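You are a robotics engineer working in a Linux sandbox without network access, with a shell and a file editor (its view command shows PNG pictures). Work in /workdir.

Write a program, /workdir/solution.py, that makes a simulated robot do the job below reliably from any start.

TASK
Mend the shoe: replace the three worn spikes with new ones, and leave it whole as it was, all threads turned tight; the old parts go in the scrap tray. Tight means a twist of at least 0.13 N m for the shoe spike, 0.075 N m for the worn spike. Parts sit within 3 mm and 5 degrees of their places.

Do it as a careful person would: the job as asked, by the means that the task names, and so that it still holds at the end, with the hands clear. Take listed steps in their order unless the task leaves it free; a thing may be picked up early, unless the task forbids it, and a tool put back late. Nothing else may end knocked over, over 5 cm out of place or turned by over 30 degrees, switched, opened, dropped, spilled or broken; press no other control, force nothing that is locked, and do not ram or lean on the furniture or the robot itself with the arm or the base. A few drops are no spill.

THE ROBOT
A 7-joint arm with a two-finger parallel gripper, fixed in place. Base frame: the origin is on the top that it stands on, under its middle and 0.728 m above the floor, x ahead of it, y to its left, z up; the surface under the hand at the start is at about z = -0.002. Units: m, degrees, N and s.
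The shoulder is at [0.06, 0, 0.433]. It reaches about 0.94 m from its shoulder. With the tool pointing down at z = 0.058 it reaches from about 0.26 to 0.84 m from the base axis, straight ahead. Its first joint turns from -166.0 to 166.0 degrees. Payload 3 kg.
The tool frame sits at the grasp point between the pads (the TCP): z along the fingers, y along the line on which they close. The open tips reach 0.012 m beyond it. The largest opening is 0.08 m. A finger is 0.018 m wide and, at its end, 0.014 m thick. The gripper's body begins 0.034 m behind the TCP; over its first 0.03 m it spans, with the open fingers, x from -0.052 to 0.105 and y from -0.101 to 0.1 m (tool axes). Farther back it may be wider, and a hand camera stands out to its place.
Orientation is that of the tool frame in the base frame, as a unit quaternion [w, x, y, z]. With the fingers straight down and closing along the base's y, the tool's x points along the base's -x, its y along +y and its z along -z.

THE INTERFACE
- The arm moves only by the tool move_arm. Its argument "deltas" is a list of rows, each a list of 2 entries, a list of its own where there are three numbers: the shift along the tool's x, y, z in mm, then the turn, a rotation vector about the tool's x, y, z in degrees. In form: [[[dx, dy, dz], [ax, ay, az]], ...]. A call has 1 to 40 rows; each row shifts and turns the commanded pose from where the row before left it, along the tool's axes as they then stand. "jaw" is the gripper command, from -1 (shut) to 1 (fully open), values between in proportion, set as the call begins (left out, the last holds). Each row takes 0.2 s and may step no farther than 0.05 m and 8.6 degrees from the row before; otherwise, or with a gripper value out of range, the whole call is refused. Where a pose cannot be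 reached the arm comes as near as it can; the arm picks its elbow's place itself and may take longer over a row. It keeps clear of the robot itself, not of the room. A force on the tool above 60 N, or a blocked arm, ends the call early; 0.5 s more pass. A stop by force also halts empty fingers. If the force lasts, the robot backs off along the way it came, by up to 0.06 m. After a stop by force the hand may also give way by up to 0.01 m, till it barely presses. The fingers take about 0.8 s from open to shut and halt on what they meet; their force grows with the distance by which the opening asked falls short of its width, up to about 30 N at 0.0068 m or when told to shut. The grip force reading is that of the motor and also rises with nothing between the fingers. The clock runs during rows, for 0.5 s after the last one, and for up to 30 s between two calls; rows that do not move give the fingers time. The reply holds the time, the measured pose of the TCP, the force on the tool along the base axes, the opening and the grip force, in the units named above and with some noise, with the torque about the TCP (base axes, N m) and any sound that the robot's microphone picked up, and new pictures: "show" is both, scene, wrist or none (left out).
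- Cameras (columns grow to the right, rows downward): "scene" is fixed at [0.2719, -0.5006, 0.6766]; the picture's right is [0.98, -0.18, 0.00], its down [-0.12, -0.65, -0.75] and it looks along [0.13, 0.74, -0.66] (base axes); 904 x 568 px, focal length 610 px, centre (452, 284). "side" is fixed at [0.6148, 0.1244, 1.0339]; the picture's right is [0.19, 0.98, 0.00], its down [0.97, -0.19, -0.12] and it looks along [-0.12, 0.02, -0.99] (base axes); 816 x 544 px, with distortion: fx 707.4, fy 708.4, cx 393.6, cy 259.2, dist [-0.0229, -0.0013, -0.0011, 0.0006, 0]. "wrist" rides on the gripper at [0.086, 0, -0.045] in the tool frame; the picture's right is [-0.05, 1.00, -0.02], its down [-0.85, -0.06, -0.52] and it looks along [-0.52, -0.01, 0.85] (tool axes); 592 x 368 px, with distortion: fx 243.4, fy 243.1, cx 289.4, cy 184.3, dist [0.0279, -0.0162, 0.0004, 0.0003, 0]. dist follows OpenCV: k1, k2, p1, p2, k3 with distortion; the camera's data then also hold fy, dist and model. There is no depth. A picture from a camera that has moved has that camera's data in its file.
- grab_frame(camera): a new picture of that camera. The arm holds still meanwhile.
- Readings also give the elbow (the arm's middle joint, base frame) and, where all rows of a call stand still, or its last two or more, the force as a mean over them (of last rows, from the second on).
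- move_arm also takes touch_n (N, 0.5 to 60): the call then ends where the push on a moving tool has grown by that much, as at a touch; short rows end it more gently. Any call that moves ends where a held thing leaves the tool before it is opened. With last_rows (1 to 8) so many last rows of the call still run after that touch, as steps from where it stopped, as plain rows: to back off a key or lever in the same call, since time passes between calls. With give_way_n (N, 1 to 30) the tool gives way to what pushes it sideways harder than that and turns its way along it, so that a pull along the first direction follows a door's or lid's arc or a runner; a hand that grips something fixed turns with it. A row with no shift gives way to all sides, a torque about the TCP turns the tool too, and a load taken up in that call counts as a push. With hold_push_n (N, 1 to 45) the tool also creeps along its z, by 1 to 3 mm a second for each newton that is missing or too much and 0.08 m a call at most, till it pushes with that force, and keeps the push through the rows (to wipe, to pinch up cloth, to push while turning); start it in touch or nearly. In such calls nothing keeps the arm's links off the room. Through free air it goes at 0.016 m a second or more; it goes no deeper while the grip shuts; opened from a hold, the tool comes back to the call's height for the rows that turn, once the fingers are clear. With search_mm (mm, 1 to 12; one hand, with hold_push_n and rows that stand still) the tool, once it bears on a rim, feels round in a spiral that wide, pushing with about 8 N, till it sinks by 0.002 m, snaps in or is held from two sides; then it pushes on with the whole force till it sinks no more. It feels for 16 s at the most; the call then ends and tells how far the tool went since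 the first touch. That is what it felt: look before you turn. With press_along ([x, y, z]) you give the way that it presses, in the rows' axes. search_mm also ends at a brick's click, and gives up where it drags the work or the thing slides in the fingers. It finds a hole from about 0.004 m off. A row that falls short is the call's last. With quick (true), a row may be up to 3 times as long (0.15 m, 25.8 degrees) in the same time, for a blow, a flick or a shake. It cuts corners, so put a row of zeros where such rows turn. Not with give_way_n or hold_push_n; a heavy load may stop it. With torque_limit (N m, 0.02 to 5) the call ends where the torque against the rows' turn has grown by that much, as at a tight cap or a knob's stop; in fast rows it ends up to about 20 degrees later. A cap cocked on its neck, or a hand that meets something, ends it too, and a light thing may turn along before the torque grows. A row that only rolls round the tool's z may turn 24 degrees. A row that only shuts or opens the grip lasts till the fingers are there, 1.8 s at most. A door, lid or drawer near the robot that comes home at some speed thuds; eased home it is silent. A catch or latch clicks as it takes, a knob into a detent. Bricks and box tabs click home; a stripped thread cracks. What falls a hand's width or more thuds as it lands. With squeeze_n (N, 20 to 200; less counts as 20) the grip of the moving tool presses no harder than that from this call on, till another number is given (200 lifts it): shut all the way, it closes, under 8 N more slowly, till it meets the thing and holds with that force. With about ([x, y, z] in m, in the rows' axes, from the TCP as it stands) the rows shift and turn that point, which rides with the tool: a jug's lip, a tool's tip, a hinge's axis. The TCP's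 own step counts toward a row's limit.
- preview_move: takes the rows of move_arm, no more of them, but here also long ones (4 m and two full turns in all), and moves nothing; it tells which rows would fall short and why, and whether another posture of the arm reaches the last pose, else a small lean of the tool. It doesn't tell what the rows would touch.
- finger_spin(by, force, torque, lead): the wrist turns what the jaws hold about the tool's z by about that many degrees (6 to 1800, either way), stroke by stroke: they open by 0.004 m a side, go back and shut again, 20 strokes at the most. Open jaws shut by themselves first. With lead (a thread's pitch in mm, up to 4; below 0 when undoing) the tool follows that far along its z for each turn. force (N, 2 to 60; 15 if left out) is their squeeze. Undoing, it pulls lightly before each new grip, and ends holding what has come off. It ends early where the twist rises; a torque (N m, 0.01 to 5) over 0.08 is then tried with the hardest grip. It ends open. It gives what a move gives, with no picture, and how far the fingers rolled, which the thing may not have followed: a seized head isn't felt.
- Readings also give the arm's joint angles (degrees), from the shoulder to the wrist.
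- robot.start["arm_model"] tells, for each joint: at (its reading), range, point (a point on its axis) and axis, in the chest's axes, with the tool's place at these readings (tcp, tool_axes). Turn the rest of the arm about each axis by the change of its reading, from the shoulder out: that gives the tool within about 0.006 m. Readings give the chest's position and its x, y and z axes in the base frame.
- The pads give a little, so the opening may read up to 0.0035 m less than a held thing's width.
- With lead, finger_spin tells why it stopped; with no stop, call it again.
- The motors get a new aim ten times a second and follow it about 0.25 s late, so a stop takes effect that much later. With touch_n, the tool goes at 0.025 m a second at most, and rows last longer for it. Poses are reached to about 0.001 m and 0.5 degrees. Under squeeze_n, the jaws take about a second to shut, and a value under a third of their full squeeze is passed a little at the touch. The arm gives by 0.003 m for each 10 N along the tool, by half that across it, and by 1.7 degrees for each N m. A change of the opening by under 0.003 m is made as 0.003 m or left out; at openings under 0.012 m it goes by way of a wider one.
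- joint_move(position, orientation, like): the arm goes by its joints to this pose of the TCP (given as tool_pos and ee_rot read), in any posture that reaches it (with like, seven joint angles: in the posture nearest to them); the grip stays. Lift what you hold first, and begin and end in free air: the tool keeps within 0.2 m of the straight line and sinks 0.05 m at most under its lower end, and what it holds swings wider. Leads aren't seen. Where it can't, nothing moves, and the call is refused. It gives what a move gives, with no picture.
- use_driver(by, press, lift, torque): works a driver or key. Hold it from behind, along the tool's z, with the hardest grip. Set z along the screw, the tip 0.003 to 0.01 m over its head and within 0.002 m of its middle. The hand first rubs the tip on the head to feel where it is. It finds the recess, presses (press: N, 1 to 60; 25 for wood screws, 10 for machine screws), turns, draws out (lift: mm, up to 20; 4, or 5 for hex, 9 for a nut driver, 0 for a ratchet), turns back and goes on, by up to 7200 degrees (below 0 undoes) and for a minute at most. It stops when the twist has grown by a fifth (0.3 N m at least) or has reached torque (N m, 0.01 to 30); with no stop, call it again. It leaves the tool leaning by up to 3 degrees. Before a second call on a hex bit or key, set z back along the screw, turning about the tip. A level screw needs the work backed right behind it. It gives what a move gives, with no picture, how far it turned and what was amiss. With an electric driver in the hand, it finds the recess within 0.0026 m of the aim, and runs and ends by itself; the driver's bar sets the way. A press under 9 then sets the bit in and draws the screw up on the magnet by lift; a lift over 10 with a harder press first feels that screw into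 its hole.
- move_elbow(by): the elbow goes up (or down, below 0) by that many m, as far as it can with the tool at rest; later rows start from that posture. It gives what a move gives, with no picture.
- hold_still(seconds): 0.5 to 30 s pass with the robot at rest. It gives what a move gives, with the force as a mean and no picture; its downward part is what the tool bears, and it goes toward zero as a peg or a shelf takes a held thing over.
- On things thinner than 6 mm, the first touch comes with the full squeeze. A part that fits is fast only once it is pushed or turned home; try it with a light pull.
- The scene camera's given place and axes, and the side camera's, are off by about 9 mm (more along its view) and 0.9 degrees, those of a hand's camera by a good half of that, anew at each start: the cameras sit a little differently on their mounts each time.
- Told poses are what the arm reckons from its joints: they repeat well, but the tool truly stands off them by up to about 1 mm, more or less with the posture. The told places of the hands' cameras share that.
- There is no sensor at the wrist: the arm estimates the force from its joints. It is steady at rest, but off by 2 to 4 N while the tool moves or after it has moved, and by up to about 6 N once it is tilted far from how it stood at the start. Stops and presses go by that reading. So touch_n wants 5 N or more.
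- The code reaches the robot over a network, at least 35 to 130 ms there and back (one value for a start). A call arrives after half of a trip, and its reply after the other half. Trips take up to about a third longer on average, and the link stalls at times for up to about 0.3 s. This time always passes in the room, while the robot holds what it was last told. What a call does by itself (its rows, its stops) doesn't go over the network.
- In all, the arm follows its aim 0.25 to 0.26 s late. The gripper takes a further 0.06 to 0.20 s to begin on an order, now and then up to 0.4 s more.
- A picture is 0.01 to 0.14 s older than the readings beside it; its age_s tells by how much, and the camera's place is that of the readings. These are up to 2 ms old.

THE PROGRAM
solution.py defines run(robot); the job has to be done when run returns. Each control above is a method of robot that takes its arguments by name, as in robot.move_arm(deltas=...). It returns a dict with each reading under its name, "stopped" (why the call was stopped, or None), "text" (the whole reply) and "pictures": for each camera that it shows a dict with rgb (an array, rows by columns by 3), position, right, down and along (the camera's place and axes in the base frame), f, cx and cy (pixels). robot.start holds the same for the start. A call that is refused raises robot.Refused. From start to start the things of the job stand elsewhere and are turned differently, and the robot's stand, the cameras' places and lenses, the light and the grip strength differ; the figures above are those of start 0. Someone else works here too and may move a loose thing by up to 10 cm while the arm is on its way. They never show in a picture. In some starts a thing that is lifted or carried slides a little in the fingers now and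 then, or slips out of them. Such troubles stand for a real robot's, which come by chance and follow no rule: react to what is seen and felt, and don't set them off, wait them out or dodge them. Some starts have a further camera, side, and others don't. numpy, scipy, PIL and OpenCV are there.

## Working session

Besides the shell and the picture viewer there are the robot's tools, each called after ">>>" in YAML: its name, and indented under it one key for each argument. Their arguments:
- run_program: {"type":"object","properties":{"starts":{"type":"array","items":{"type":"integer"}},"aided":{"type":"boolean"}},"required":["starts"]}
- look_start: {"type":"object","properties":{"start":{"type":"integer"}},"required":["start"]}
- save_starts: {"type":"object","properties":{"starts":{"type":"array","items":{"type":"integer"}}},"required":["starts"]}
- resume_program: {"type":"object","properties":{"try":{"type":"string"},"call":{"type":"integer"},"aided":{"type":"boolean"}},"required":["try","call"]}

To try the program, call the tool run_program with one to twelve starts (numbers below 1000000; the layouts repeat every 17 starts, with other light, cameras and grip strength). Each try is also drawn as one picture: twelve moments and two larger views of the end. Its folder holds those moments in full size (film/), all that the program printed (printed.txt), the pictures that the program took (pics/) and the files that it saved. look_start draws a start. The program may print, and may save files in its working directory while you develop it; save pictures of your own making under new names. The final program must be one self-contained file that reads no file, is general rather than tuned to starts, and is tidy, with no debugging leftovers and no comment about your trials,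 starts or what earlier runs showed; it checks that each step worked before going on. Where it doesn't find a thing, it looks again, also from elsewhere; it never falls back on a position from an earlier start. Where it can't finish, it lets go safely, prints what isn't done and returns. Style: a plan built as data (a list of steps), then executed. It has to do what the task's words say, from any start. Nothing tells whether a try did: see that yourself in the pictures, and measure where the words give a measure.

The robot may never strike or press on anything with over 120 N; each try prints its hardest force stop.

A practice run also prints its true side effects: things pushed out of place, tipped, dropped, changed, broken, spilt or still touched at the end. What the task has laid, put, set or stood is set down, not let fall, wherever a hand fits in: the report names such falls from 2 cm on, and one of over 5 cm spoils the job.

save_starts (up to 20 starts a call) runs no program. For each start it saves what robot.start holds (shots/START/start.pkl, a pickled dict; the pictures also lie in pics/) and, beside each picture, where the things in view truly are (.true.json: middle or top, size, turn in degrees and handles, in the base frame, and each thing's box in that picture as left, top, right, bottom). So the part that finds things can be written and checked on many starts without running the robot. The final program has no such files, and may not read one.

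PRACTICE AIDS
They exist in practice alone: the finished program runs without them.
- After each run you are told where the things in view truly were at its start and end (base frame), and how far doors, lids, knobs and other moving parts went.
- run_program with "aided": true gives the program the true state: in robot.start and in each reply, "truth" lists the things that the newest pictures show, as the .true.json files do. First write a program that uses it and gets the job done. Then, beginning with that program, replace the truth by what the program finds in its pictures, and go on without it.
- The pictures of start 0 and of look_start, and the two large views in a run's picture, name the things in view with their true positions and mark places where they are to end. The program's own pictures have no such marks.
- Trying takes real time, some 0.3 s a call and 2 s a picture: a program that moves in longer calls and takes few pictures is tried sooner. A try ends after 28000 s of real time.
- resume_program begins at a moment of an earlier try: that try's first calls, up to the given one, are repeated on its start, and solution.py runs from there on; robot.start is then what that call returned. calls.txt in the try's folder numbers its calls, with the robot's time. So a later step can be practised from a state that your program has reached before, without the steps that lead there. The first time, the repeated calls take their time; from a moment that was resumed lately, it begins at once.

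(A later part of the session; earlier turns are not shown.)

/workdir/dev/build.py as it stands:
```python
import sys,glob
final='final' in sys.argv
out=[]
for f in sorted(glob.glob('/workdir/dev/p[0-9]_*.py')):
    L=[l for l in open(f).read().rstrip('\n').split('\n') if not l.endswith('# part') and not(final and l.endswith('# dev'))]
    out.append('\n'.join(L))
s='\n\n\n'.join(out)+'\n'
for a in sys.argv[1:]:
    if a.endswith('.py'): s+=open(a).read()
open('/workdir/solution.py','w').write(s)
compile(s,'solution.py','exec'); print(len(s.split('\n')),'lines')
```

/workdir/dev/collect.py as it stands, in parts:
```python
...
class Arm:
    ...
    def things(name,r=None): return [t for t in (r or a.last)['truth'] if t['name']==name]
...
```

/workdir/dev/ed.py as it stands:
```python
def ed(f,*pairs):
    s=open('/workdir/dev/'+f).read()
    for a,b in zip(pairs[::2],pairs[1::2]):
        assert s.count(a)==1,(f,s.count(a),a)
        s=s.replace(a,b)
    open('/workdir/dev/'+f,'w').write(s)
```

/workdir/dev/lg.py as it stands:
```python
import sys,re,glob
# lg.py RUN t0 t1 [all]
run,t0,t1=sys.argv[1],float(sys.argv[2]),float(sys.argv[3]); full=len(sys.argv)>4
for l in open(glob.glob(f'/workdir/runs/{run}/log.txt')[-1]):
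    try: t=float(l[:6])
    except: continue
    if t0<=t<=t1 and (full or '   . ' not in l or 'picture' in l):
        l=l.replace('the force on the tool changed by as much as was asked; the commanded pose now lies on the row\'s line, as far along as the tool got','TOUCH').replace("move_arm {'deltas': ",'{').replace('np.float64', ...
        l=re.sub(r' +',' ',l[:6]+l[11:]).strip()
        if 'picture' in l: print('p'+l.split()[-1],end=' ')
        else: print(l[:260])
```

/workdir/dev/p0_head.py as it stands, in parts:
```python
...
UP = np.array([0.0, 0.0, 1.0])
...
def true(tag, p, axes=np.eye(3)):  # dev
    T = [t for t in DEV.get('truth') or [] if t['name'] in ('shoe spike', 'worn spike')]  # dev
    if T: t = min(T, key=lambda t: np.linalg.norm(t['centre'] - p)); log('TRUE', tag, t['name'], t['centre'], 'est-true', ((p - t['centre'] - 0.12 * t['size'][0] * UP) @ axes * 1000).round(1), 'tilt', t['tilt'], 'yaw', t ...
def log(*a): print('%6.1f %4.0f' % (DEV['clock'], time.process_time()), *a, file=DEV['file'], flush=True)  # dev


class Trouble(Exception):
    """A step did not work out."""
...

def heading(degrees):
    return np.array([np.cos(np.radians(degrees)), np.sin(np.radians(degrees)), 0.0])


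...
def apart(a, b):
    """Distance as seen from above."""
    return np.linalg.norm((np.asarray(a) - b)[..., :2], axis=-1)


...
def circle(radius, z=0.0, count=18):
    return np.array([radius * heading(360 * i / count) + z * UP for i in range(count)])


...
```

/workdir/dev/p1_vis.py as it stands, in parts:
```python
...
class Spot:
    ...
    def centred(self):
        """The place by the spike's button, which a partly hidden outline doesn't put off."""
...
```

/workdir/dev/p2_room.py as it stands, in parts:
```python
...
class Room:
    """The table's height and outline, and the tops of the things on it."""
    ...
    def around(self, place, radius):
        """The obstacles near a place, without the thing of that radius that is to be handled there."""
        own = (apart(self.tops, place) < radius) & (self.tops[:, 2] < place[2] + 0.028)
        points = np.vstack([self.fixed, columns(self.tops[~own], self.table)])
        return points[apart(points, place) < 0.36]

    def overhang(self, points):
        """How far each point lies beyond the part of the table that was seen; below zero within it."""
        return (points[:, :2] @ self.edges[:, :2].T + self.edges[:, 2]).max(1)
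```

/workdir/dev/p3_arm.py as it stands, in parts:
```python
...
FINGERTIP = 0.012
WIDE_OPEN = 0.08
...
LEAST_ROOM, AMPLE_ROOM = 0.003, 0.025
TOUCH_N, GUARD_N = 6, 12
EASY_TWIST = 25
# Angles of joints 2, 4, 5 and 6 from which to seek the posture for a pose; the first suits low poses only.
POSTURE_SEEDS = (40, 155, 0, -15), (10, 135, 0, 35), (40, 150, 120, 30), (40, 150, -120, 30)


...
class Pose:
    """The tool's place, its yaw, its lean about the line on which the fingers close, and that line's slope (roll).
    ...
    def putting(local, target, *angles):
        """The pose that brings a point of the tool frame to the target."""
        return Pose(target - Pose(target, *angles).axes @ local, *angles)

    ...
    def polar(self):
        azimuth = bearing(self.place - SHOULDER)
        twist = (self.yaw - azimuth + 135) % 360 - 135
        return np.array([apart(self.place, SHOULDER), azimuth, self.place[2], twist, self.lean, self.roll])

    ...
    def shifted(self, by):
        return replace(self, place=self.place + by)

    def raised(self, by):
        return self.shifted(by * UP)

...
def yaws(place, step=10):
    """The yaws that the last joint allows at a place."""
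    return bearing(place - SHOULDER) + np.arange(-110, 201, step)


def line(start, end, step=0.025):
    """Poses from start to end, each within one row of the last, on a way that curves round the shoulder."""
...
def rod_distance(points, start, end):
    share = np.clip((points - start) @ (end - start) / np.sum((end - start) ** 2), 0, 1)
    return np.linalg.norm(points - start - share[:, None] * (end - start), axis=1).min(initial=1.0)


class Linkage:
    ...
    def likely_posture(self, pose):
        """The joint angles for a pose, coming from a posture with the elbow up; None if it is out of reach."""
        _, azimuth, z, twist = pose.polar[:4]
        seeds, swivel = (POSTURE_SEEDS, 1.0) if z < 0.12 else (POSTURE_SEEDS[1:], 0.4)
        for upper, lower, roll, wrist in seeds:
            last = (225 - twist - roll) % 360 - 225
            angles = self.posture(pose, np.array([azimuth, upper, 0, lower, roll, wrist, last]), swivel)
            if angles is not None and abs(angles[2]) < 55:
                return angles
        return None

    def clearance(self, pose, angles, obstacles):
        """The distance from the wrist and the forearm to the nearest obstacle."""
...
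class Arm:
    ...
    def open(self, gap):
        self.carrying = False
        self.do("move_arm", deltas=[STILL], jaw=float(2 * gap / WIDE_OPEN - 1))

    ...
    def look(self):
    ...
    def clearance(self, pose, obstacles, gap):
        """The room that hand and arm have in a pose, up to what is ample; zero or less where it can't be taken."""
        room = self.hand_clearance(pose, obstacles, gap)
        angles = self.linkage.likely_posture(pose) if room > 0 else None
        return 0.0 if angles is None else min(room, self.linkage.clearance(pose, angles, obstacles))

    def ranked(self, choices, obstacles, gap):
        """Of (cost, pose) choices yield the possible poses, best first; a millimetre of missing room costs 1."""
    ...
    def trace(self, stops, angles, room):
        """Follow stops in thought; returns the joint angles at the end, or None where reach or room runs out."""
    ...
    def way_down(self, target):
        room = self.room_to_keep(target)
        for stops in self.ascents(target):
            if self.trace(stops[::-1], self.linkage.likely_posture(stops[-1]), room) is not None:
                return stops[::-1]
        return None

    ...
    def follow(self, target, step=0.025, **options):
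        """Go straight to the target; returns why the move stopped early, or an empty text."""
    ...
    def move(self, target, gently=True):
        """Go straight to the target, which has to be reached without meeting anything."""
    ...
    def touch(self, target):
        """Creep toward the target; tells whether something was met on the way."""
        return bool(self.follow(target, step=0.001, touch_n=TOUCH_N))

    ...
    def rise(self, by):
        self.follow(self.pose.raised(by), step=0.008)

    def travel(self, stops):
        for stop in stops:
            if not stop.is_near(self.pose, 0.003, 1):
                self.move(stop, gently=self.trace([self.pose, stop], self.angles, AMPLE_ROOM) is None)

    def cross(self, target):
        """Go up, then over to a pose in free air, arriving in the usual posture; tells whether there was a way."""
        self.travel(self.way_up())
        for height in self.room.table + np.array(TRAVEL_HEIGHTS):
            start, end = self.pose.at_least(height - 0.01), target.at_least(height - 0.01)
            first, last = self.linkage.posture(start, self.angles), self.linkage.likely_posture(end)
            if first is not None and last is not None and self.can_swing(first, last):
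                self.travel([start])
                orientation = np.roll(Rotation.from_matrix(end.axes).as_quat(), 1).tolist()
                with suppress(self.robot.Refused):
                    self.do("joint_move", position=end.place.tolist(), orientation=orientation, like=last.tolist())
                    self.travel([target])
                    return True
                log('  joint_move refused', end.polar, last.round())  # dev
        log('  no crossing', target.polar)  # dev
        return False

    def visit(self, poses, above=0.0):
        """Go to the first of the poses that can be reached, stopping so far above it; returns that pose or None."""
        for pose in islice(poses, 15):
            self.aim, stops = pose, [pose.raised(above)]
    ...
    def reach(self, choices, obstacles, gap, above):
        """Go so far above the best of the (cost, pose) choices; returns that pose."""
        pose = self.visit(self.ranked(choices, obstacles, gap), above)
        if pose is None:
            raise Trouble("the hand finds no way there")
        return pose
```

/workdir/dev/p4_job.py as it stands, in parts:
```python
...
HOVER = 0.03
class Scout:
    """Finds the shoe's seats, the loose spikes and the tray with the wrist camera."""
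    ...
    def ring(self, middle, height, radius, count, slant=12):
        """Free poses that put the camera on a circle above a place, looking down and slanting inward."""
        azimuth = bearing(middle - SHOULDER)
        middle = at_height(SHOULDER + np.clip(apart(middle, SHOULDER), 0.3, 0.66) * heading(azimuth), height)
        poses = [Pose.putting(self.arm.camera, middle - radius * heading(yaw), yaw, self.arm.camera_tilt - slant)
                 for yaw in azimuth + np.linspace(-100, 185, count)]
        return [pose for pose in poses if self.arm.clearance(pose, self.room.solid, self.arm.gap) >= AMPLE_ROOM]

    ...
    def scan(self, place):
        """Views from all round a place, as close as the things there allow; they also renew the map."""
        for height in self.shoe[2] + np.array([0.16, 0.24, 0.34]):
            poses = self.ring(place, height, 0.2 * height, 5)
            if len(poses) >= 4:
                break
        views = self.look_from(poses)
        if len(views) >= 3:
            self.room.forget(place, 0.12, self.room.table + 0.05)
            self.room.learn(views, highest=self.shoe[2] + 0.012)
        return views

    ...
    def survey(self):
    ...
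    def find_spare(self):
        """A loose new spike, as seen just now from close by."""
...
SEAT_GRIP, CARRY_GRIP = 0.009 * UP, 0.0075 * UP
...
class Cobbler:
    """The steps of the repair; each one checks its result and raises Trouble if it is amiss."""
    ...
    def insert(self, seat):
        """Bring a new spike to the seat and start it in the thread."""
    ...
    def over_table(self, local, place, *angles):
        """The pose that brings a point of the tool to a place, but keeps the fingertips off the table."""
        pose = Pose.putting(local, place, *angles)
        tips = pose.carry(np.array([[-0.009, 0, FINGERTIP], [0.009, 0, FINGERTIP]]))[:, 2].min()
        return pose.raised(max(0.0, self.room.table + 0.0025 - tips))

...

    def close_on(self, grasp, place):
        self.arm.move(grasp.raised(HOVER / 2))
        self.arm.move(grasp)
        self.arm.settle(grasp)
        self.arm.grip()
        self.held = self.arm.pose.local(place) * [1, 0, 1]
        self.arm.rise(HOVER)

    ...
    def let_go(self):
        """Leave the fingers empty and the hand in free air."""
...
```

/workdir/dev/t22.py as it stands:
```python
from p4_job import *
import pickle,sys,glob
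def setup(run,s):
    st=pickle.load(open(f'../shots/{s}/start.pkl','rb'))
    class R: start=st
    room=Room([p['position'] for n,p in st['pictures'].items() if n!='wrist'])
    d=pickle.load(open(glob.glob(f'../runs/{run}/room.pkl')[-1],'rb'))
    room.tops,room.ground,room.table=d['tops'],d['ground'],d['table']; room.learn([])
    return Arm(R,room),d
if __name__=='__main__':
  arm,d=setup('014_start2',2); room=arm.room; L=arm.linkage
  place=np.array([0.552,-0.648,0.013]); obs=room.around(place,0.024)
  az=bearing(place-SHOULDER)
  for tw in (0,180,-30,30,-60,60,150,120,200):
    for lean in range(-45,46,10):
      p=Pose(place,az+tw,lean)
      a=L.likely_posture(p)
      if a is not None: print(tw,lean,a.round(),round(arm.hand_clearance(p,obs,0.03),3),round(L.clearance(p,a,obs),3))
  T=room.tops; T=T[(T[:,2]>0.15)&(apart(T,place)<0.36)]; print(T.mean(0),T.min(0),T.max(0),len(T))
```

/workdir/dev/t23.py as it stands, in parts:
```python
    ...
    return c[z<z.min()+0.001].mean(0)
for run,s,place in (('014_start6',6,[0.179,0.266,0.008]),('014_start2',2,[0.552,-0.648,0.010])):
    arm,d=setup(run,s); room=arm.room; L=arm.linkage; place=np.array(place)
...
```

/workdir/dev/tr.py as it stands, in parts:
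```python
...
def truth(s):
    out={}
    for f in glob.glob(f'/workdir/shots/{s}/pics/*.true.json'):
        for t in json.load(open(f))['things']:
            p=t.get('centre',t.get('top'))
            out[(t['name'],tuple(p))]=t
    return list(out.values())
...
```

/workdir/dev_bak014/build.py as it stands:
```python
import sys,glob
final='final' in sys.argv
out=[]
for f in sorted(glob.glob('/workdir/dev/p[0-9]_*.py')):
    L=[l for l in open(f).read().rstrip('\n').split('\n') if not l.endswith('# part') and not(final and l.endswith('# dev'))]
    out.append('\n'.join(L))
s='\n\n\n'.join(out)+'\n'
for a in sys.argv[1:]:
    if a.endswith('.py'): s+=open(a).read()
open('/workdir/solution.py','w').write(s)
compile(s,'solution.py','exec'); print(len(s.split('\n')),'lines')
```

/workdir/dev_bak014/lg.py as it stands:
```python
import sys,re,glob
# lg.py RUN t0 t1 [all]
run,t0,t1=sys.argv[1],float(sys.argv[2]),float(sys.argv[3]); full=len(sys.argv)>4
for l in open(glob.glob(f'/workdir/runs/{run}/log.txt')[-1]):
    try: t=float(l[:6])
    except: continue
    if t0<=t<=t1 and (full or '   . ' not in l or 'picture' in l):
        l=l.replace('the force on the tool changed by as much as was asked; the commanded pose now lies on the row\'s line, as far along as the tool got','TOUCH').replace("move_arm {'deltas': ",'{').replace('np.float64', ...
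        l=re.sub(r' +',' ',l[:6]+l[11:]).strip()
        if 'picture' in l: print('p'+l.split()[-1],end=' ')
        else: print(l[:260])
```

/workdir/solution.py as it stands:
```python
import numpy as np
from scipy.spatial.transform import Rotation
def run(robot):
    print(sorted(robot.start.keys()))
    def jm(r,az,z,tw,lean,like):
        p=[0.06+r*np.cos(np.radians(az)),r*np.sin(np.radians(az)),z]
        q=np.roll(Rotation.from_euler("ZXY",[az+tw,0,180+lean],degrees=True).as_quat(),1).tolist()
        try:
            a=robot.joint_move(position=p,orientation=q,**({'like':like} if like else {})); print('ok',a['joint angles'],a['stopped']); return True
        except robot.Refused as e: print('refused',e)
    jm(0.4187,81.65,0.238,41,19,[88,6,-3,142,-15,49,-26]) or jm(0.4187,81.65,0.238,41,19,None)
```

```bash
cd /workdir/dev; python - <<'E'
from ed import ed
ed('p3_arm.py',
'''        seeds, swivel = (POSTURE_SEEDS, 1.0) if z < 0.12 else (POSTURE_SEEDS[1:], 0.4)
''','''        seeds, swivel = (LOW_POSTURES, 1.0) if z < 0.12 else ([USUAL_POSTURE], 0.4)
''',
'''# Angles of joints 2, 4, 5 and 6 from which to seek the posture for a pose; the first suits low poses only.
POSTURE_SEEDS = (40, 155, 0, -15), (10, 135, 0, 35), (40, 150, 120, 30), (40, 150, -120, 30)
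''','''# Angles of joints 2, 4, 5 and 6 from which to seek the posture for a pose.
USUAL_POSTURE = 10, 135, 0, 35
LOW_POSTURES = (40, 155, 0, -15), USUAL_POSTURE, (40, 150, 120, 30), (40, 150, -120, 30)
''',
'''        log('  no crossing', target.polar)  # dev
        return False
''','''        log('  no crossing', target.polar)  # dev
        if self.trace([self.pose, target], self.angles, AMPLE_ROOM) is None:
            return False
        self.travel([target])
        return True
''',
'''            raise Trouble("the hand finds no way there")
''','''            raise NoRoom("the hand finds no way there")
''')
ed('p0_head.py',
'''def heading(degrees):''','''class NoRoom(Trouble):
    """No pose that would do is within reach and clear of all things."""


def heading(degrees):''')
ed('p4_job.py',
'''            poses = self.ring(place, height, 0.2 * height, 5)
''','''            poses = self.ring(place, height, 0.2 * height, 6)
''',
'''    def close_on(self, grasp, place):''','''    def ease(self, place, obstacles):
        """The room that the best grasp would have at a place, less a little for its lean."""
        return max(self.arm.clearance(self.over_table(CARRY_GRIP, place, yaw, lean), obstacles, self.opening)
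                   - 0.0003 * abs(lean) for yaw, lean in product(yaws(place, 30), (0, -20, 20)))

    def slide_out(self, place):
        """Put a fingertip on a spike that can't be gripped where it lies and slide it away; returns its new place."""
        radius = self.scout.radius
        obstacles = self.room.around(place, 2.2 * radius)
        low = obstacles[np.abs(obstacles[:, 2] - place[2]) < radius]
        ends = [end for end in place + np.vstack([circle(0.05, count=24), circle(0.1, count=24)])
                if rod_distance(low, place, end) > radius + 0.003 and self.room.overhang(end[None])[0] < -0.03]
        eases = [self.ease(end, obstacles) for end in ends]
        presses = []
        for yaw, lean, side, roll in product(yaws(place), range(-30, 46, 5), (1, -1), (0, 20, 40)):
            tip = [-0.009 * np.sign(lean), side * (WIDE_OPEN / 2 + (0.012 if roll else 0.007)), FINGERTIP]
            pose = Pose.putting(tip, place + HEAD_TOP * radius * UP, yaw, lean, -side * roll)
            presses.append((0.1 * (abs(lean) + roll), pose))
        slides = []
        for press in islice(self.arm.ranked(presses, obstacles, WIDE_OPEN), 8):
            for end, ease in zip(ends, eases):
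                way = [press, *line(press, press.shifted(end - place), 0.012)]
                room = min(self.arm.clearance(pose, obstacles, WIDE_OPEN) for pose in way)
                if room > LEAST_ROOM:
                    slides.append((2 * room + ease - 0.02 * apart(end, place), press, end))
        end_of = {press: end for _, press, end in sorted(slides, key=lambda slide: slide[0])}
        log('slides', [(round(a, 4), p.polar[3:].round(), e - place) for a, p, e in sorted(slides, key=lambda s: -s[0])[:4]])  # dev
        self.arm.open(WIDE_OPEN)
        press = self.arm.visit(dict.fromkeys(press for _, press, _ in sorted(slides, key=lambda s: -s[0])), HOVER)
        if press is None:
            raise NoRoom("the spike lies where the hand can't get at it")
        self.arm.move(press.raised(0.015))
        if not self.arm.touch(press.raised(-0.006)):
            raise Trouble("the spike is not where it was seen")
        true('press', place); log('press height', self.arm.pose.place - press.place)  # dev
        self.arm.rise(-0.0015)
        self.arm.follow(self.arm.pose.shifted(end_of[press] - place), step=0.005, touch_n=2 * GUARD_N)
        true('slid', end_of[press])  # dev
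        self.arm.rise(0.01)
        return end_of[press]

    def close_on(self, grasp, place):''')
E
cat > t25.py <<'E'
from t22 import *
import time
for lean in (20,):
  for roll in (20,):
    A=Pose(0*UP,0,lean,roll).axes; print('x up',A[2,0],'y up',A[2,1])
for run,s,place in (('014_start6',6,[0.179,0.266,0.0035]),('014_start2',2,[0.552,-0.648,0.006]),('014_start10',10,[0.2693,0.2153,0.003]),('014_start14',14,[0.167,0.3119,0.006])):
    arm,d=setup(run,s); sc=Scout(arm); sc.radius=d['radius']; c=Cobbler(sc)
    import tr
    T=min(tr.truth(s),key=lambda t:np.linalg.norm(np.array(t.get('centre',[9,9,9]))-place)); place=np.array(T['centre'])+0.003*UP; print(run,place)
    arm.open=lambda g:None; arm.visit=lambda p,a:[print('way',(w:=arm.way_down(q.raised(a))) and [x.polar.round(2) for x in w]) for q in list(p)[:3]] and None
    t0=time.time()
    try: c.slide_out(place)
    except Exception as e: print(repr(e),time.time()-t0)
E
python t25.py 2>&1 | cut -c1-400
```

```text
x up 0.32139380484326957 y up 0.3420201433256686
014_start6 [0.179 0.266 0.003]
   0.0    3   ranked 21.5 [0.2251 0.254  0.0204] [ 9. -5.  0.] room 0.0086
   0.0    4   ranked 25.3 [0.2259 0.26   0.0215] [ 18. -15.   0.] room 0.0078
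   0.0    4   ranked 25.3 [0.2219 0.2468 0.0196] [9. 0. 0.] room 0.0075
   0.0    4   ranked 32.2 [0.2187 0.2396 0.0204] [9. 5. 0.] room 0.0059
   0.0    4   ranked 34.0 [0.2247 0.253  0.021 ] [  9. -10.   0.] room 0.0056
   0.0    5   ranked 35.2 [0.2175 0.2382 0.021 ] [169.  10.   0.] room 0.0059
   0.0    5   ranked 40.1 [0.2263 0.2682 0.0215] [ 28. -15.   0.] room 0.0041
   0.0    5   ranked 40.5 [0.2242 0.2519 0.0215] [  9. -15.   0.] room 0.0041
   0.0    6 slides [(np.float64(0.0402), array([ 9., -5.,  0.]), array([ 0.0866, -0.05  ,  0.    ])), (np.float64(0.038), array([9., 0., 0.]), array([ 0.0866, -0.05  ,  0.    ])), (np.float64(0.0376), array([ 18., -15.,   0.]), array([ 0.0966, -0.0259,  0.    ])), (np.float64(0.0348), array([9., 5., 0.]), array([ 0.0866, -0.05  ,  0.    ]))]
way [array([ 0.34, 56.97,  0.2 ,  8.92,  0.  ,  0.  ]), array([ 0.3 , 56.97,  0.13,  8.92, -5.  ,  0.  ]), array([ 0.3 , 56.97,  0.05,  8.92, -5.  ,  0.  ])]
way [array([ 0.34, 56.74,  0.2 ,  9.16,  0.  ,  0.  ]), array([ 0.3 , 56.74,  0.13,  9.16,  0.  ,  0.  ]), array([ 0.3 , 56.74,  0.05,  9.16,  0.  ,  0.  ])]
way [array([ 0.38, 43.29,  0.2 , 32.61,  0.  ,  0.  ]), array([  0.38,  43.29,   0.2 ,  32.61, -15.  ,   0.  ]), array([  0.31,  57.45,   0.05,  18.45, -15.  ,   0.  ])]
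NoRoom("the spike lies where the hand can't get at it") 5.420979022979736
014_start2 [ 0.552 -0.647  0.006]
   0.0   25   ranked 4.8 [ 0.526  -0.6077  0.0248] [-90.  25.   0.] room 0.025
   0.0   28   ranked 5.3 [ 0.525  -0.6085  0.025 ] [-90.  30.   0.] room 0.025
   0.0   39   ranked 8.5 [ 0.5309 -0.605   0.0251] [-101.   35.    0.] room 0.0226
   0.0   41   ranked 9.1 [ 0.579  -0.6319  0.0545] [ -2. -20.  40.] room 0.0225
   0.0   43   ranked 9.6 [ 0.5749 -0.6268  0.0548] [  8. -25.  40.] room 0.0222
   0.0   45   ranked 11.6 [ 0.579  -0.6319  0.0545] [178.  20. -40.] room 0.0225
   0.0   47   ranked 11.7 [ 0.5321 -0.6044  0.025 ] [-101.   30.    0.] room 0.0188
   0.0   48   ranked 11.8 [ 0.582  -0.6378  0.0542] [-12. -15.  40.] room 0.0194
   0.0   50 slides [(np.float64(0.0435), array([  8., -25.,  40.]), array([-0.0433, -0.025 ,  0.    ])), (np.float64(0.0366), array([-101.,   30.,    0.]), array([-0.0354, -0.0354,  0.    ])), (np.float64(0.0357), array([  8., -25.,  40.]), array([-0.0866, -0.05  ,  0.    ])), (np.float64(0.0354), array([-101.,   35.,    0.]), array([-0.0354, -0.0354,  0.    ]))]
way [array([  0.68, -57.14,   0.21,  14.39,   0.  ,   0.  ]), array([  0.75, -57.14,   0.21,  14.39, -25.  ,  40.  ]), array([  0.81, -50.6 ,   0.08,   7.85, -25.  ,  40.  ])]
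way [array([   0.68,  -52.01,    0.21, -100.74,    0.  ,    0.  ]), array([   0.77,  -52.01,    0.21, -100.74,   30.  ,    0.  ]), array([   0.77,  -52.01,    0.05, -100.74,   30.  ,    0.  ])]
way [array([   0.68,  -52.1 ,    0.21, -100.65,    0.  ,    0.  ]), array([   0.77,  -52.1 ,    0.21, -100.65,   35.  ,    0.  ]), array([   0.77,  -52.1 ,    0.06, -100.65,   35.  ,    0.  ])]
NoRoom("the spike lies where the hand can't get at it") 44.532246828079224
014_start10 [0.272 0.215 0.004]
   0.0   54   ranked 17.1 [0.2875 0.1705 0.0231] [-21. -25.   0.] room 0.0113
   0.0   54   ranked 17.4 [0.2619 0.1691 0.0233] [125.  30.   0.] room 0.0126
   0.0   55   ranked 19.2 [0.2694 0.262  0.0233] [-46. -30.   0.] room 0.0102
   0.0   56   ranked 20.0 [0.2887 0.1708 0.0227] [-21. -20.   0.] room 0.0095
   0.0   56   ranked 20.1 [0.2713 0.1679 0.0231] [137.  25.   0.] room 0.0099
   0.0   57   ranked 20.6 [0.27   0.168  0.0233] [137.  30.   0.] room 0.0099
   0.0   58   ranked 23.9 [0.282  0.1687 0.0223] [-32. -15.   0.] room 0.0084
   0.0   58   ranked 23.9 [0.2726 0.1678 0.0227] [137.  20.   0.] room 0.0088
   0.0   59 slides [(np.float64(0.0428), array([137.,  25.,   0.]), array([-0.0259, -0.0966,  0.    ])), (np.float64(0.0404), array([137.,  20.,   0.]), array([-0.0259, -0.0966,  0.    ])), (np.float64(0.0333), array([137.,  30.,   0.]), array([-0.0129, -0.0483,  0.    ])), (np.float64(0.0333), array([137.,  25.,   0.]), array([-0.0129, -0.0483,  0.    ]))]
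way [array([  0.34,  45.88,   0.2 , 129.52,   0.  ,   0.  ]), array([  0.3 ,  45.88,   0.2 , 129.52,  25.  ,   0.  ]), array([  0.27,  38.47,   0.05, 136.93,  25.  ,   0.  ])]
way [array([  0.34,  45.7 ,   0.2 , 129.71,   0.  ,   0.  ]), array([  0.3 ,  45.7 ,   0.2 , 129.71,  20.  ,   0.  ]), array([  0.27,  38.29,   0.05, 137.12,  20.  ,   0.  ])]
way [array([  0.34,  46.07,   0.2 , 129.33,   0.  ,   0.  ]), array([  0.3 ,  46.07,   0.2 , 129.33,  30.  ,   0.  ]), array([  0.27,  38.66,   0.05, 136.74,  30.  ,   0.  ])]
NoRoom("the spike lies where the hand can't get at it") 9.434590816497803
014_start14 [0.171 0.309 0.007]
   0.0   62   ranked 14.3 [0.1368 0.3414 0.0258] [153.  25.   0.] room 0.0158
   0.0   63   ranked 14.9 [0.1449 0.3485 0.025 ] [-36. -15.   0.] room 0.0128
   0.0   63   ranked 15.5 [0.1377 0.3424 0.0255] [-27. -20.   0.] room 0.0126
   0.0   64   ranked 16.5 [0.1311 0.3339 0.026 ] [162.  30.   0.] room 0.0142
   0.0   64   ranked 16.5 [0.1511 0.3518 0.0255] [-45. -20.   0.] room 0.0119
   0.0   64   ranked 17.0 [0.1377 0.3424 0.0255] [153.  20.   0.] room 0.0126
   0.0   65   ranked 19.2 [0.136  0.3404 0.026 ] [153.  30.   0.] room 0.0114
   0.0   65   ranked 19.9 [0.1317 0.335  0.0258] [162.  25.   0.] room 0.0104
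   0.0   66 slides [(np.float64(0.0545), array([153.,  25.,   0.]), array([-0.0866,  0.05  ,  0.    ])), (np.float64(0.0506), array([153.,  25.,   0.]), array([-0.0966,  0.0259,  0.    ])), (np.float64(0.0505), array([162.,  30.,   0.]), array([-0.0866,  0.05  ,  0.    ])), (np.float64(0.0486), array([-36., -15.,   0.]), array([-0.0866,  0.05  ,  0.    ]))]
way [array([  0.38,  83.72,   0.21, 146.52,   0.  ,   0.  ]), array([  0.38,  83.72,   0.21, 146.52,  25.  ,   0.  ]), array([  0.35,  77.32,   0.06, 152.92,  25.  ,   0.  ])]
way [array([  0.39,  93.56,   0.21, 146.68,   0.  ,   0.  ]), array([  0.39,  93.56,   0.21, 146.68,  30.  ,   0.  ]), array([  0.34,  77.98,   0.06, 162.26,  30.  ,   0.  ])]
way [array([  0.36,  76.31,   0.21, -36.07,   0.  ,   0.  ]), array([  0.36,  76.31,   0.21, -36.07,   0.  ,   0.  ]), array([  0.36,  76.31,   0.06, -36.07, -15.  ,   0.  ])]
NoRoom("the spike lies where the hand can't get at it") 7.209110736846924
```

```bash
cd /workdir/dev; cat > x_slide.py <<'E'
def job(robot):
    cameras = [picture["position"] for name, picture in robot.start["pictures"].items() if name != "wrist"]
    scout = Scout(Arm(robot, Room(cameras))); c = Cobbler(scout); DEV['scout'] = scout
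    scout.survey()
    scout.spares.sort(key=lambda p: c.ease(p, scout.room.around(p, 2.2 * scout.radius)))
    for i in range(3):
        try:
            spot = scout.find_spare()
            end = c.slide_out(spot.centred())
            if i == 0: scout.spares.insert(0, end)
            scout.arm.look(); true('after', end)
        except Trouble as e: log('TROUBLE', e)
    c.let_go()
E
python build.py x_slide.py
```

```text
1519 lines
```

>>> run_program:
  starts: [6,2,10,14,23]
  aided: true

```text
start 6: the program ran to its end; ended at 279 s after 171 calls; force stops 0; side effects: none; picture: runs/016_start6/film.png
truly, at the start (base frame, m): shoe spike middle [0.199, 0.34, 0.141], turned -131.0 degrees; shoe spike middle [0.209, 0.396, 0.141], turned -131.0 degrees; shoe spike middle [0.073, 0.351, 0.0], turned -63.0 degrees; shoe spike middle [0.244, 0.433, 0.141], turned -131.0 degrees; shoe spike middle [0.034, 0.323, 0.0], turned -144.0 degrees; shoe spike middle [0.179, 0.266, 0.0], turned -146.0 degrees; shoe spike middle [0.369, 0.497, 0.141], turned -131.0 degrees; worn spike middle [0.331, 0.529, 0.141], turned -131.0 degrees; worn spike middle [0.253, 0.357, 0.141], turned -131.0 degrees; worn spike middle [0.285, 0.398, 0.141], turned -131.0 degrees; spike scrap top [0.414, 0.636, -0.004], turned -140.0 degrees
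truly, at the end (base frame, m): shoe spike middle [0.199, 0.34, 0.141], turned -131.0 degrees; shoe spike middle [0.209, 0.396, 0.141], turned -131.0 degrees; shoe spike middle [0.073, 0.351, 0.0], turned -63.0 degrees; shoe spike middle [0.244, 0.433, 0.141], turned -131.0 degrees; shoe spike middle [-0.015, 0.309, 0.0], turned -144.0 degrees; shoe spike middle [0.313, 0.202, 0.0], turned -146.0 degrees; shoe spike middle [0.369, 0.497, 0.141], turned -131.0 degrees; worn spike middle [0.331, 0.529, 0.141], turned -131.0 degrees; worn spike middle [0.253, 0.357, 0.141], turned -131.0 degrees; worn spike middle [0.285, 0.398, 0.141], turned -131.0 degrees; spike scrap top [0.414, 0.636, -0.004], turned -140.0 degrees; spike block middle [0.13, 0.182, 0.0], turned 19.0 degrees
clock 279 cpu 98 real 358 pics 35

start 2: the program ran to its end; ended at 338 s after 194 calls; force stops 0; side effects: none; picture: runs/016_start2/film.png
truly, at the start (base frame, m): shoe spike middle [0.353, -0.521, 0.131], turned -84.0 degrees; shoe spike middle [0.552, -0.647, 0.003], turned -140.0 degrees; shoe spike middle [0.374, -0.475, 0.131], turned -84.0 degrees; shoe spike middle [0.319, -0.434, 0.131], turned -84.0 degrees; shoe spike middle [0.084, -0.332, 0.003], turned 27.0 degrees; shoe spike middle [0.308, -0.318, 0.131], turned -84.0 degrees; shoe spike middle [0.274, -0.565, 0.003], turned 101.0 degrees; worn spike middle [0.322, -0.481, 0.131], turned -84.0 degrees; worn spike middle [0.367, -0.429, 0.131], turned -84.0 degrees; worn spike middle [0.352, -0.313, 0.131], turned -84.0 degrees; spike scrap top [0.407, -0.219, 0.0], turned -105.0 degrees
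truly, at the end (base frame, m): 
clock 338 cpu 144 real 427 pics 40

start 10: the program ran to its end; ended at 333 s after 196 calls; force stops 0; side effects: none; picture: runs/016_start10/film.png
truly, at the start (base frame, m): shoe spike middle [0.349, 0.219, 0.136], turned -95.0 degrees; shoe spike middle [0.325, 0.267, 0.136], turned -95.0 degrees; shoe spike middle [0.54, 0.427, 0.001], turned -55.0 degrees; shoe spike middle [0.332, 0.316, 0.136], turned -95.0 degrees; shoe spike middle [0.487, 0.028, 0.001], turned -57.0 degrees; shoe spike middle [0.272, 0.215, 0.001], turned 168.0 degrees; shoe spike middle [0.392, 0.435, 0.136], turned -95.0 degrees; worn spike middle [0.344, 0.439, 0.136], turned -95.0 degrees; worn spike middle [0.383, 0.312, 0.136], turned -95.0 degrees; worn spike middle [0.381, 0.262, 0.136], turned -95.0 degrees; spike scrap top [0.419, 0.6, -0.002], turned -75.0 degrees; succulent middle [0.525, 0.291, 0.05], turned -116.0 degrees
truly, at the end (base frame, m): shoe spike middle [0.349, 0.219, 0.136], turned -95.0 degrees; shoe spike middle [0.325, 0.267, 0.136], turned -95.0 degrees; shoe spike middle [0.538, 0.477, 0.001], turned -55.0 degrees; shoe spike middle [0.332, 0.316, 0.136], turned -95.0 degrees; shoe spike middle [0.487, 0.028, 0.001], turned -57.0 degrees; shoe spike middle [0.272, 0.212, 0.002], turned 171.0 degrees; shoe spike middle [0.392, 0.435, 0.136], turned -95.0 degrees; worn spike middle [0.344, 0.439, 0.136], turned -95.0 degrees; worn spike middle [0.383, 0.312, 0.136], turned -95.0 degrees; worn spike middle [0.381, 0.262, 0.136], turned -95.0 degrees; spike scrap top [0.419, 0.6, -0.002], turned -75.0 degrees; scrap tray middle [0.419, 0.6, 0.005], turned -75.0 degrees; succulent middle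 [0.525, 0.291, 0.05], turned -116.0 degrees; lid middle [0.677, 0.818, 0.187], turned -104.0 degrees; air freshener can middle [0.677, 0.818, 0.093], turned -104.0 degrees
clock 333 cpu 116 real 405 pics 40

start 14: the program ran to its end; ended at 283 s after 169 calls; force stops 0; side effects: none; picture: runs/016_start14/film.png
truly, at the start (base frame, m): shoe spike middle [0.243, 0.699, 0.004], turned -81.0 degrees; shoe spike middle [0.24, 0.388, 0.132], turned -134.0 degrees; shoe spike middle [0.278, 0.35, 0.132], turned -134.0 degrees; shoe spike middle [0.274, 0.42, 0.132], turned -134.0 degrees; shoe spike middle [0.171, 0.309, 0.004], turned -179.0 degrees; shoe spike middle [0.289, 0.272, 0.004], turned 39.0 degrees; shoe spike middle [0.391, 0.472, 0.132], turned -134.0 degrees; worn spike middle [0.228, 0.338, 0.132], turned -134.0 degrees; worn spike middle [0.358, 0.503, 0.132], turned -134.0 degrees; worn spike middle [0.31, 0.386, 0.132], turned -134.0 degrees; spike scrap top [0.5, 0.627, 0.001], turned -134.0 degrees
truly, at the end (base frame, m): shoe spike middle [0.243, 0.699, 0.004], turned -81.0 degrees; shoe spike middle [0.24, 0.388, 0.132], turned -134.0 degrees; shoe spike middle [0.278, 0.35, 0.132], turned -134.0 degrees; shoe spike middle [0.274, 0.42, 0.132], turned -134.0 degrees; shoe spike middle [0.163, 0.315, 0.004], turned -175.0 degrees; shoe spike middle [0.289, 0.272, 0.004], turned 39.0 degrees; shoe spike middle [0.391, 0.472, 0.132], turned -134.0 degrees; worn spike middle [0.228, 0.338, 0.132], turned -134.0 degrees; worn spike middle [0.358, 0.503, 0.132], turned -134.0 degrees; worn spike middle [0.31, 0.386, 0.132], turned -134.0 degrees; spike scrap top [0.5, 0.627, 0.001], turned -134.0 degrees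; spike block middle [0.114, 0.22, 0.003], turned -80.0 degrees
clock 283 cpu 105 real 376 pics 36

start 23: the program ran to its end; ended at 332 s after 190 calls; force stops 1, the hardest at 60 N; side effects: none; picture: runs/016_start23/film.png
truly, at the start (base frame, m): shoe spike middle [0.199, 0.34, 0.141], turned -131.0 degrees; shoe spike middle [0.209, 0.396, 0.141], turned -131.0 degrees; shoe spike middle [0.073, 0.351, 0.0], turned -63.0 degrees; shoe spike middle [0.245, 0.433, 0.141], turned -131.0 degrees; shoe spike middle [0.034, 0.323, 0.0], turned -144.0 degrees; shoe spike middle [0.179, 0.266, 0.0], turned -146.0 degrees; shoe spike middle [0.369, 0.497, 0.141], turned -131.0 degrees; worn spike middle [0.331, 0.529, 0.141], turned -131.0 degrees; worn spike middle [0.253, 0.357, 0.141], turned -131.0 degrees; worn spike middle [0.285, 0.398, 0.141], turned -131.0 degrees; spike scrap top [0.414, 0.636, -0.004], turned -140.0 degrees
truly, at the end (base frame, m): shoe spike middle [0.199, 0.34, 0.141], turned -131.0 degrees; shoe spike middle [0.209, 0.396, 0.141], turned -131.0 degrees; shoe spike middle [0.073, 0.351, 0.0], turned -63.0 degrees; shoe spike middle [0.245, 0.433, 0.141], turned -131.0 degrees; shoe spike middle [0.007, 0.31, 0.0], turned -140.0 degrees; shoe spike middle [0.206, 0.257, 0.0], turned -144.0 degrees; shoe spike middle [0.369, 0.497, 0.141], turned -131.0 degrees; worn spike middle [0.331, 0.529, 0.141], turned -131.0 degrees; worn spike middle [0.253, 0.357, 0.141], turned -131.0 degrees; worn spike middle [0.285, 0.398, 0.141], turned -131.0 degrees; spike scrap top [0.414, 0.636, -0.004], turned -140.0 degrees; spike block middle [0.13, 0.182, 0.0], turned 19.0 degrees
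clock 332 cpu 119 real 409 pics 39
```

```bash
cd /workdir/dev; for s in 6 2 10 14 23; do echo == $s; python lg.py 016_start$s 125 2000 all | sed 's/p[0-9]* //g' | grep -B1 -A4 "TRUE press" | grep -v "^--" | cut -c1-170 | sed 's/\[[-0-9]*, [-0-9]*, [-0-9]*, [-0-9]*, [-0-9]*, [-0-9]*, [-0-9]*\]//'; grep TROUBLE ../runs/016_start$s/log.txt; done
```

```text
== 6
183.0 ! {22, touch_n: 6} [0.2249, 0.2546, 0.02] [ 9. -5. 0.] 0.0801 [1.7, 1.6, -0.4] -0.05  stopped in row 17: TOUCH
183.0 TRUE press S [0.179, 0.266, 0.0] est-true [ 0.1 0.1 -0.9] tilt 0 yaw -146.0 0.024
183.0 press height [-0.0003 0.0005 0.0007]
183.8 . {1} [0.225, 0.2546, 0.0199] [ 9. -5. 0.] 0.0801 [1.9, 1.3, 1.8] -0.03 
188.6 . {21, touch_n: 24} [0.3108, 0.2044, 0.0198] [27. -5. 0.] 0.0801 [-0.9, 0.7, 2.6] 0.08 
188.6 TRUE slid S [0.265, 0.216, 0.0] est-true [ 0.7 0.1 -0.9] tilt 0 yaw -146.0 0.024
271.3 ! {22, touch_n: 6} [0.0293, 0.3706, 0.0194] [90. -0. -0.] 0.0801 [0.4, -0.6, -0.6] -0.05  stopped in row 17: TOUCH
271.3 TRUE press S [0.034, 0.322, 0.0] est-true [-0.7 1.2 -0.9] tilt 0 yaw -144.0 0.024
271.3 press height [-0.0002 0.0005 0.0008]
272.2 . {1} [0.0288, 0.3706, 0.0193] [90. 0. 0.] 0.0801 [-0.1, 0.1, 3.6] -0.06 
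275.1 . {11, touch_n: 24} [-0.0195, 0.3583, 0.0193] [82. 0. 0.] 0.0801 [0.3, 0.8, 4.5] -0.13 
275.1 TRUE slid S [-0.015, 0.31, 0.0] est-true [ 0. 0.3 -0.9] tilt 0 yaw -144.0 0.024
== 2
== 10
193.6 ! {21, touch_n: 6} [0.2615, 0.1691, 0.0231] [125. 30. -0.] 0.08 [1.4, -0.5, 1.9] 0.11  stopped in row 17: TOUCH
193.6 TRUE press S [0.272, 0.216, 0.001] est-true [ 0.1 -1.5 -2.5] tilt 5 yaw 168.0 0.023
193.6 press height [-0.0004 0.0005 0.0025]
194.4 . {1} [0.2607, 0.1694, 0.0226] [126. 30. -1.] 0.0796 [2.5, -2.2, 5.7] 0.1 
199.2 ! {22, touch_n: 24} [0.2623, 0.0763, 0.0216] [145. 30. -0.] 0.0796 [1.2, 0.5, -0.9] -0.03  out of reach, approached as far as the arm 
200.2 . {2} [0.2624, 0.0769, 0.0322] [145. 30. -0.] 0.0796 [-0.7, -1.0, -0.4] -0.21 
263.1 ! {22, touch_n: 6} [0.2729, 0.1634, 0.0265] [137. 20. -0.] 0.0796 [0.3, -0.2, 1.7] -0.01  stopped in row 12: TOUCH
263.1 TRUE press S [0.272, 0.212, 0.002] est-true [ 0.9 -1.8 -3.7] tilt 28 yaw 170.0 0.023
263.1 press height [0.0001 0.0004 0.0067]
263.9 . {1} [0.2734, 0.1642, 0.0263] [137. 20. -0.] 0.08 [0.2, -0.1, 4.7] 0.07 
268.9 . {22, touch_n: 24} [0.2475, 0.0668, 0.0254] [155. 20. -0.] 0.0796 [-0.2, -0.3, -0.7] 0.07 
269.9 . {2} [0.2476, 0.0665, 0.036] [155. 20. 0.] 0.0796 [-0.9, -0.5, -1.6] -0.02 
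323.9 ! {21, touch_n: 6} [0.5105, 0.4598, 0.0384] [ 6. -5. 20.] 0.0796 [1.0, -2.7, 1.5] 0.02  stopped in row 19: TOUCH
323.9 TRUE press S [0.54, 0.428, 0.001] est-true [ 0.5 -1.7 -1.3] tilt 1 yaw -55.0 0.023
323.9 press height [-0. -0.0004 0.0017]
324.7 . {1} [0.5107, 0.4594, 0.0379] [ 6. -5. 20.] 0.0796 [1.6, -2.6, 4.9] 0.07 
327.5 . {11, touch_n: 24} [0.5096, 0.5088, 0.038] [ 3. -5. 20.] 0.0796 [0.5, -3.1, 3.0] -0.01 
327.5 TRUE slid S [0.539, 0.477, 0.001] est-true [ 1.5 -0.7 -1.3] tilt 1 yaw -55.0 0.023
== 14
191.2 ! {20, touch_n: 6} [0.1373, 0.3428, 0.0255] [153. 25. -0.] 0.0798 [-0.1, -0.5, 1.4] -0.16  stopped in row 18: TOUCH
191.2 TRUE press S [0.171, 0.309, 0.004] est-true [-0.3 0.9 0.5] tilt 0 yaw -179.0 0.022
191.2 press height [ 0.0008 0.0005 -0.0007]
191.9 . {1} [0.1373, 0.3428, 0.0254] [153. 25. -0.] 0.0798 [-0.6, -0.1, 3.8] -0.18 
193.5 ! {21, touch_n: 24} [0.1254, 0.351, 0.0264] [151. 25. 1.] 0.08 [0.4, -0.8, 5.8] -0.17  stopped in row 5: TOUCH
193.5 TRUE slid S [0.165, 0.313, 0.004] est-true [-80.9 46.9 0.5] tilt 29 yaw -175.0 0.022
268.1 ! {21, touch_n: 6} [0.1437, 0.3571, 0.0294] [-45. -20. -0.] 0.0798 [0.4, -0.7, 1.6] -0.22  stopped in row 15: TOUCH
268.1 TRUE press S [0.165, 0.313, 0.004] est-true [-1.2 2.1 1.4] tilt 28 yaw -176.0 0.022
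268.1 press height [ 0.001 -0.0002 0.0027]
268.8 . {1} [0.1433, 0.3575, 0.0293] [-45. -20. -1.] 0.08 [0.8, -0.6, 4.2] -0.19 
274.4 . {21, touch_n: 24} [0.0461, 0.3836, 0.0281] [-60. -20. -0.] 0.0798 [-0.3, 0.5, 0.4] -0.19 
274.4 TRUE slid S [0.163, 0.315, 0.004] est-true [-95.8 25.9 1.4] tilt 29 yaw -175.0 0.022
 282.7  105 TROUBLE no loose new spike is to be seen
== 23
202.4 ! {22, touch_n: 6} [0.2251, 0.2518, 0.0208] [ 9. -10. 0.] 0.0796 [0.1, -0.4, 1.1] 0.19  stopped in row 20: TOUCH
202.4 TRUE press S [0.179, 0.266, 0.0] est-true [ 0. -0.4 -0.2] tilt 0 yaw -146.0 0.024
202.4 press height [ 0.0004 -0.0007 0.0001]
203.3 . {1} [0.2252, 0.2518, 0.0204] [ 9. -10. 1.] 0.0792 [0.6, -0.5, 6.7] 0.2 
205.2 ! {21, touch_n: 24} [0.2448, 0.2432, 0.0201] [ 13. -10. 1.] 0.0796 [-0.3, 0.6, 0.4] 0.21  stops so far: 1, the hardest at 60 N stop
205.2 TRUE slid S [0.191, 0.263, 0.0] est-true [ 74.7 -47.4 -0.2] tilt 0 yaw -148.0 0.024
274.3 ! {22, touch_n: 6} [0.236, 0.2485, 0.0209] [ 9. -10. 0.] 0.0796 [-0.8, -0.4, 0.8] 0.12  stops so far: 1, the hardest at 60 N stoppe
274.3 TRUE press S [0.191, 0.263, 0.0] est-true [-0.6 -0.2 0.5] tilt 0 yaw -147.0 0.024
274.3 press height [ 0.0005 0.0005 -0.0005]
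275.1 ! {1} [0.2361, 0.2487, 0.0205] [ 9. -10. 0.] 0.0792 [0.1, 0.0, 7.3] 0.26  stops so far: 1, the hardest at 60 N
280.0 ! {21, touch_n: 24} [0.3219, 0.1982, 0.0196] [ 27. -10. 0.] 0.0796 [-0.1, 0.0, -0.2] 0.1  stops so far: 1, the hardest at 60 N
280.0 TRUE slid S [0.206, 0.257, 0.0] est-true [ 71. -44.2 0.5] tilt 28 yaw -144.0 0.024
324.1 ! {22, touch_n: 6} [0.0297, 0.3699, 0.0195] [90. -0. -0.] 0.0796 [-1.1, 0.3, 0.6] 0.25  stops so far: 1, the hardest at 60 N stopped 
324.1 TRUE press S [0.034, 0.323, 0.0] est-true [-0.3 -0.4 0.6] tilt 0 yaw -144.0 0.024
324.1 press height [-0.0002 0.0005 -0.0006]
325.0 ! {1} [0.0297, 0.3699, 0.0193] [90. -0. -0.] 0.0792 [-1.3, 0.6, 2.7] 0.25  stops so far: 1, the hardest at 60 N
327.8 ! {11, touch_n: 24} [-0.0188, 0.3567, 0.0185] [82. -0. 0.] 0.0796 [-1.4, 0.2, 0.6] 0.14  stops so far: 1, the hardest at 60 N
327.8 TRUE slid S [0.007, 0.31, 0.0] est-true [-21.6 -0.4 0.6] tilt 29 yaw -140.0 0.024
```

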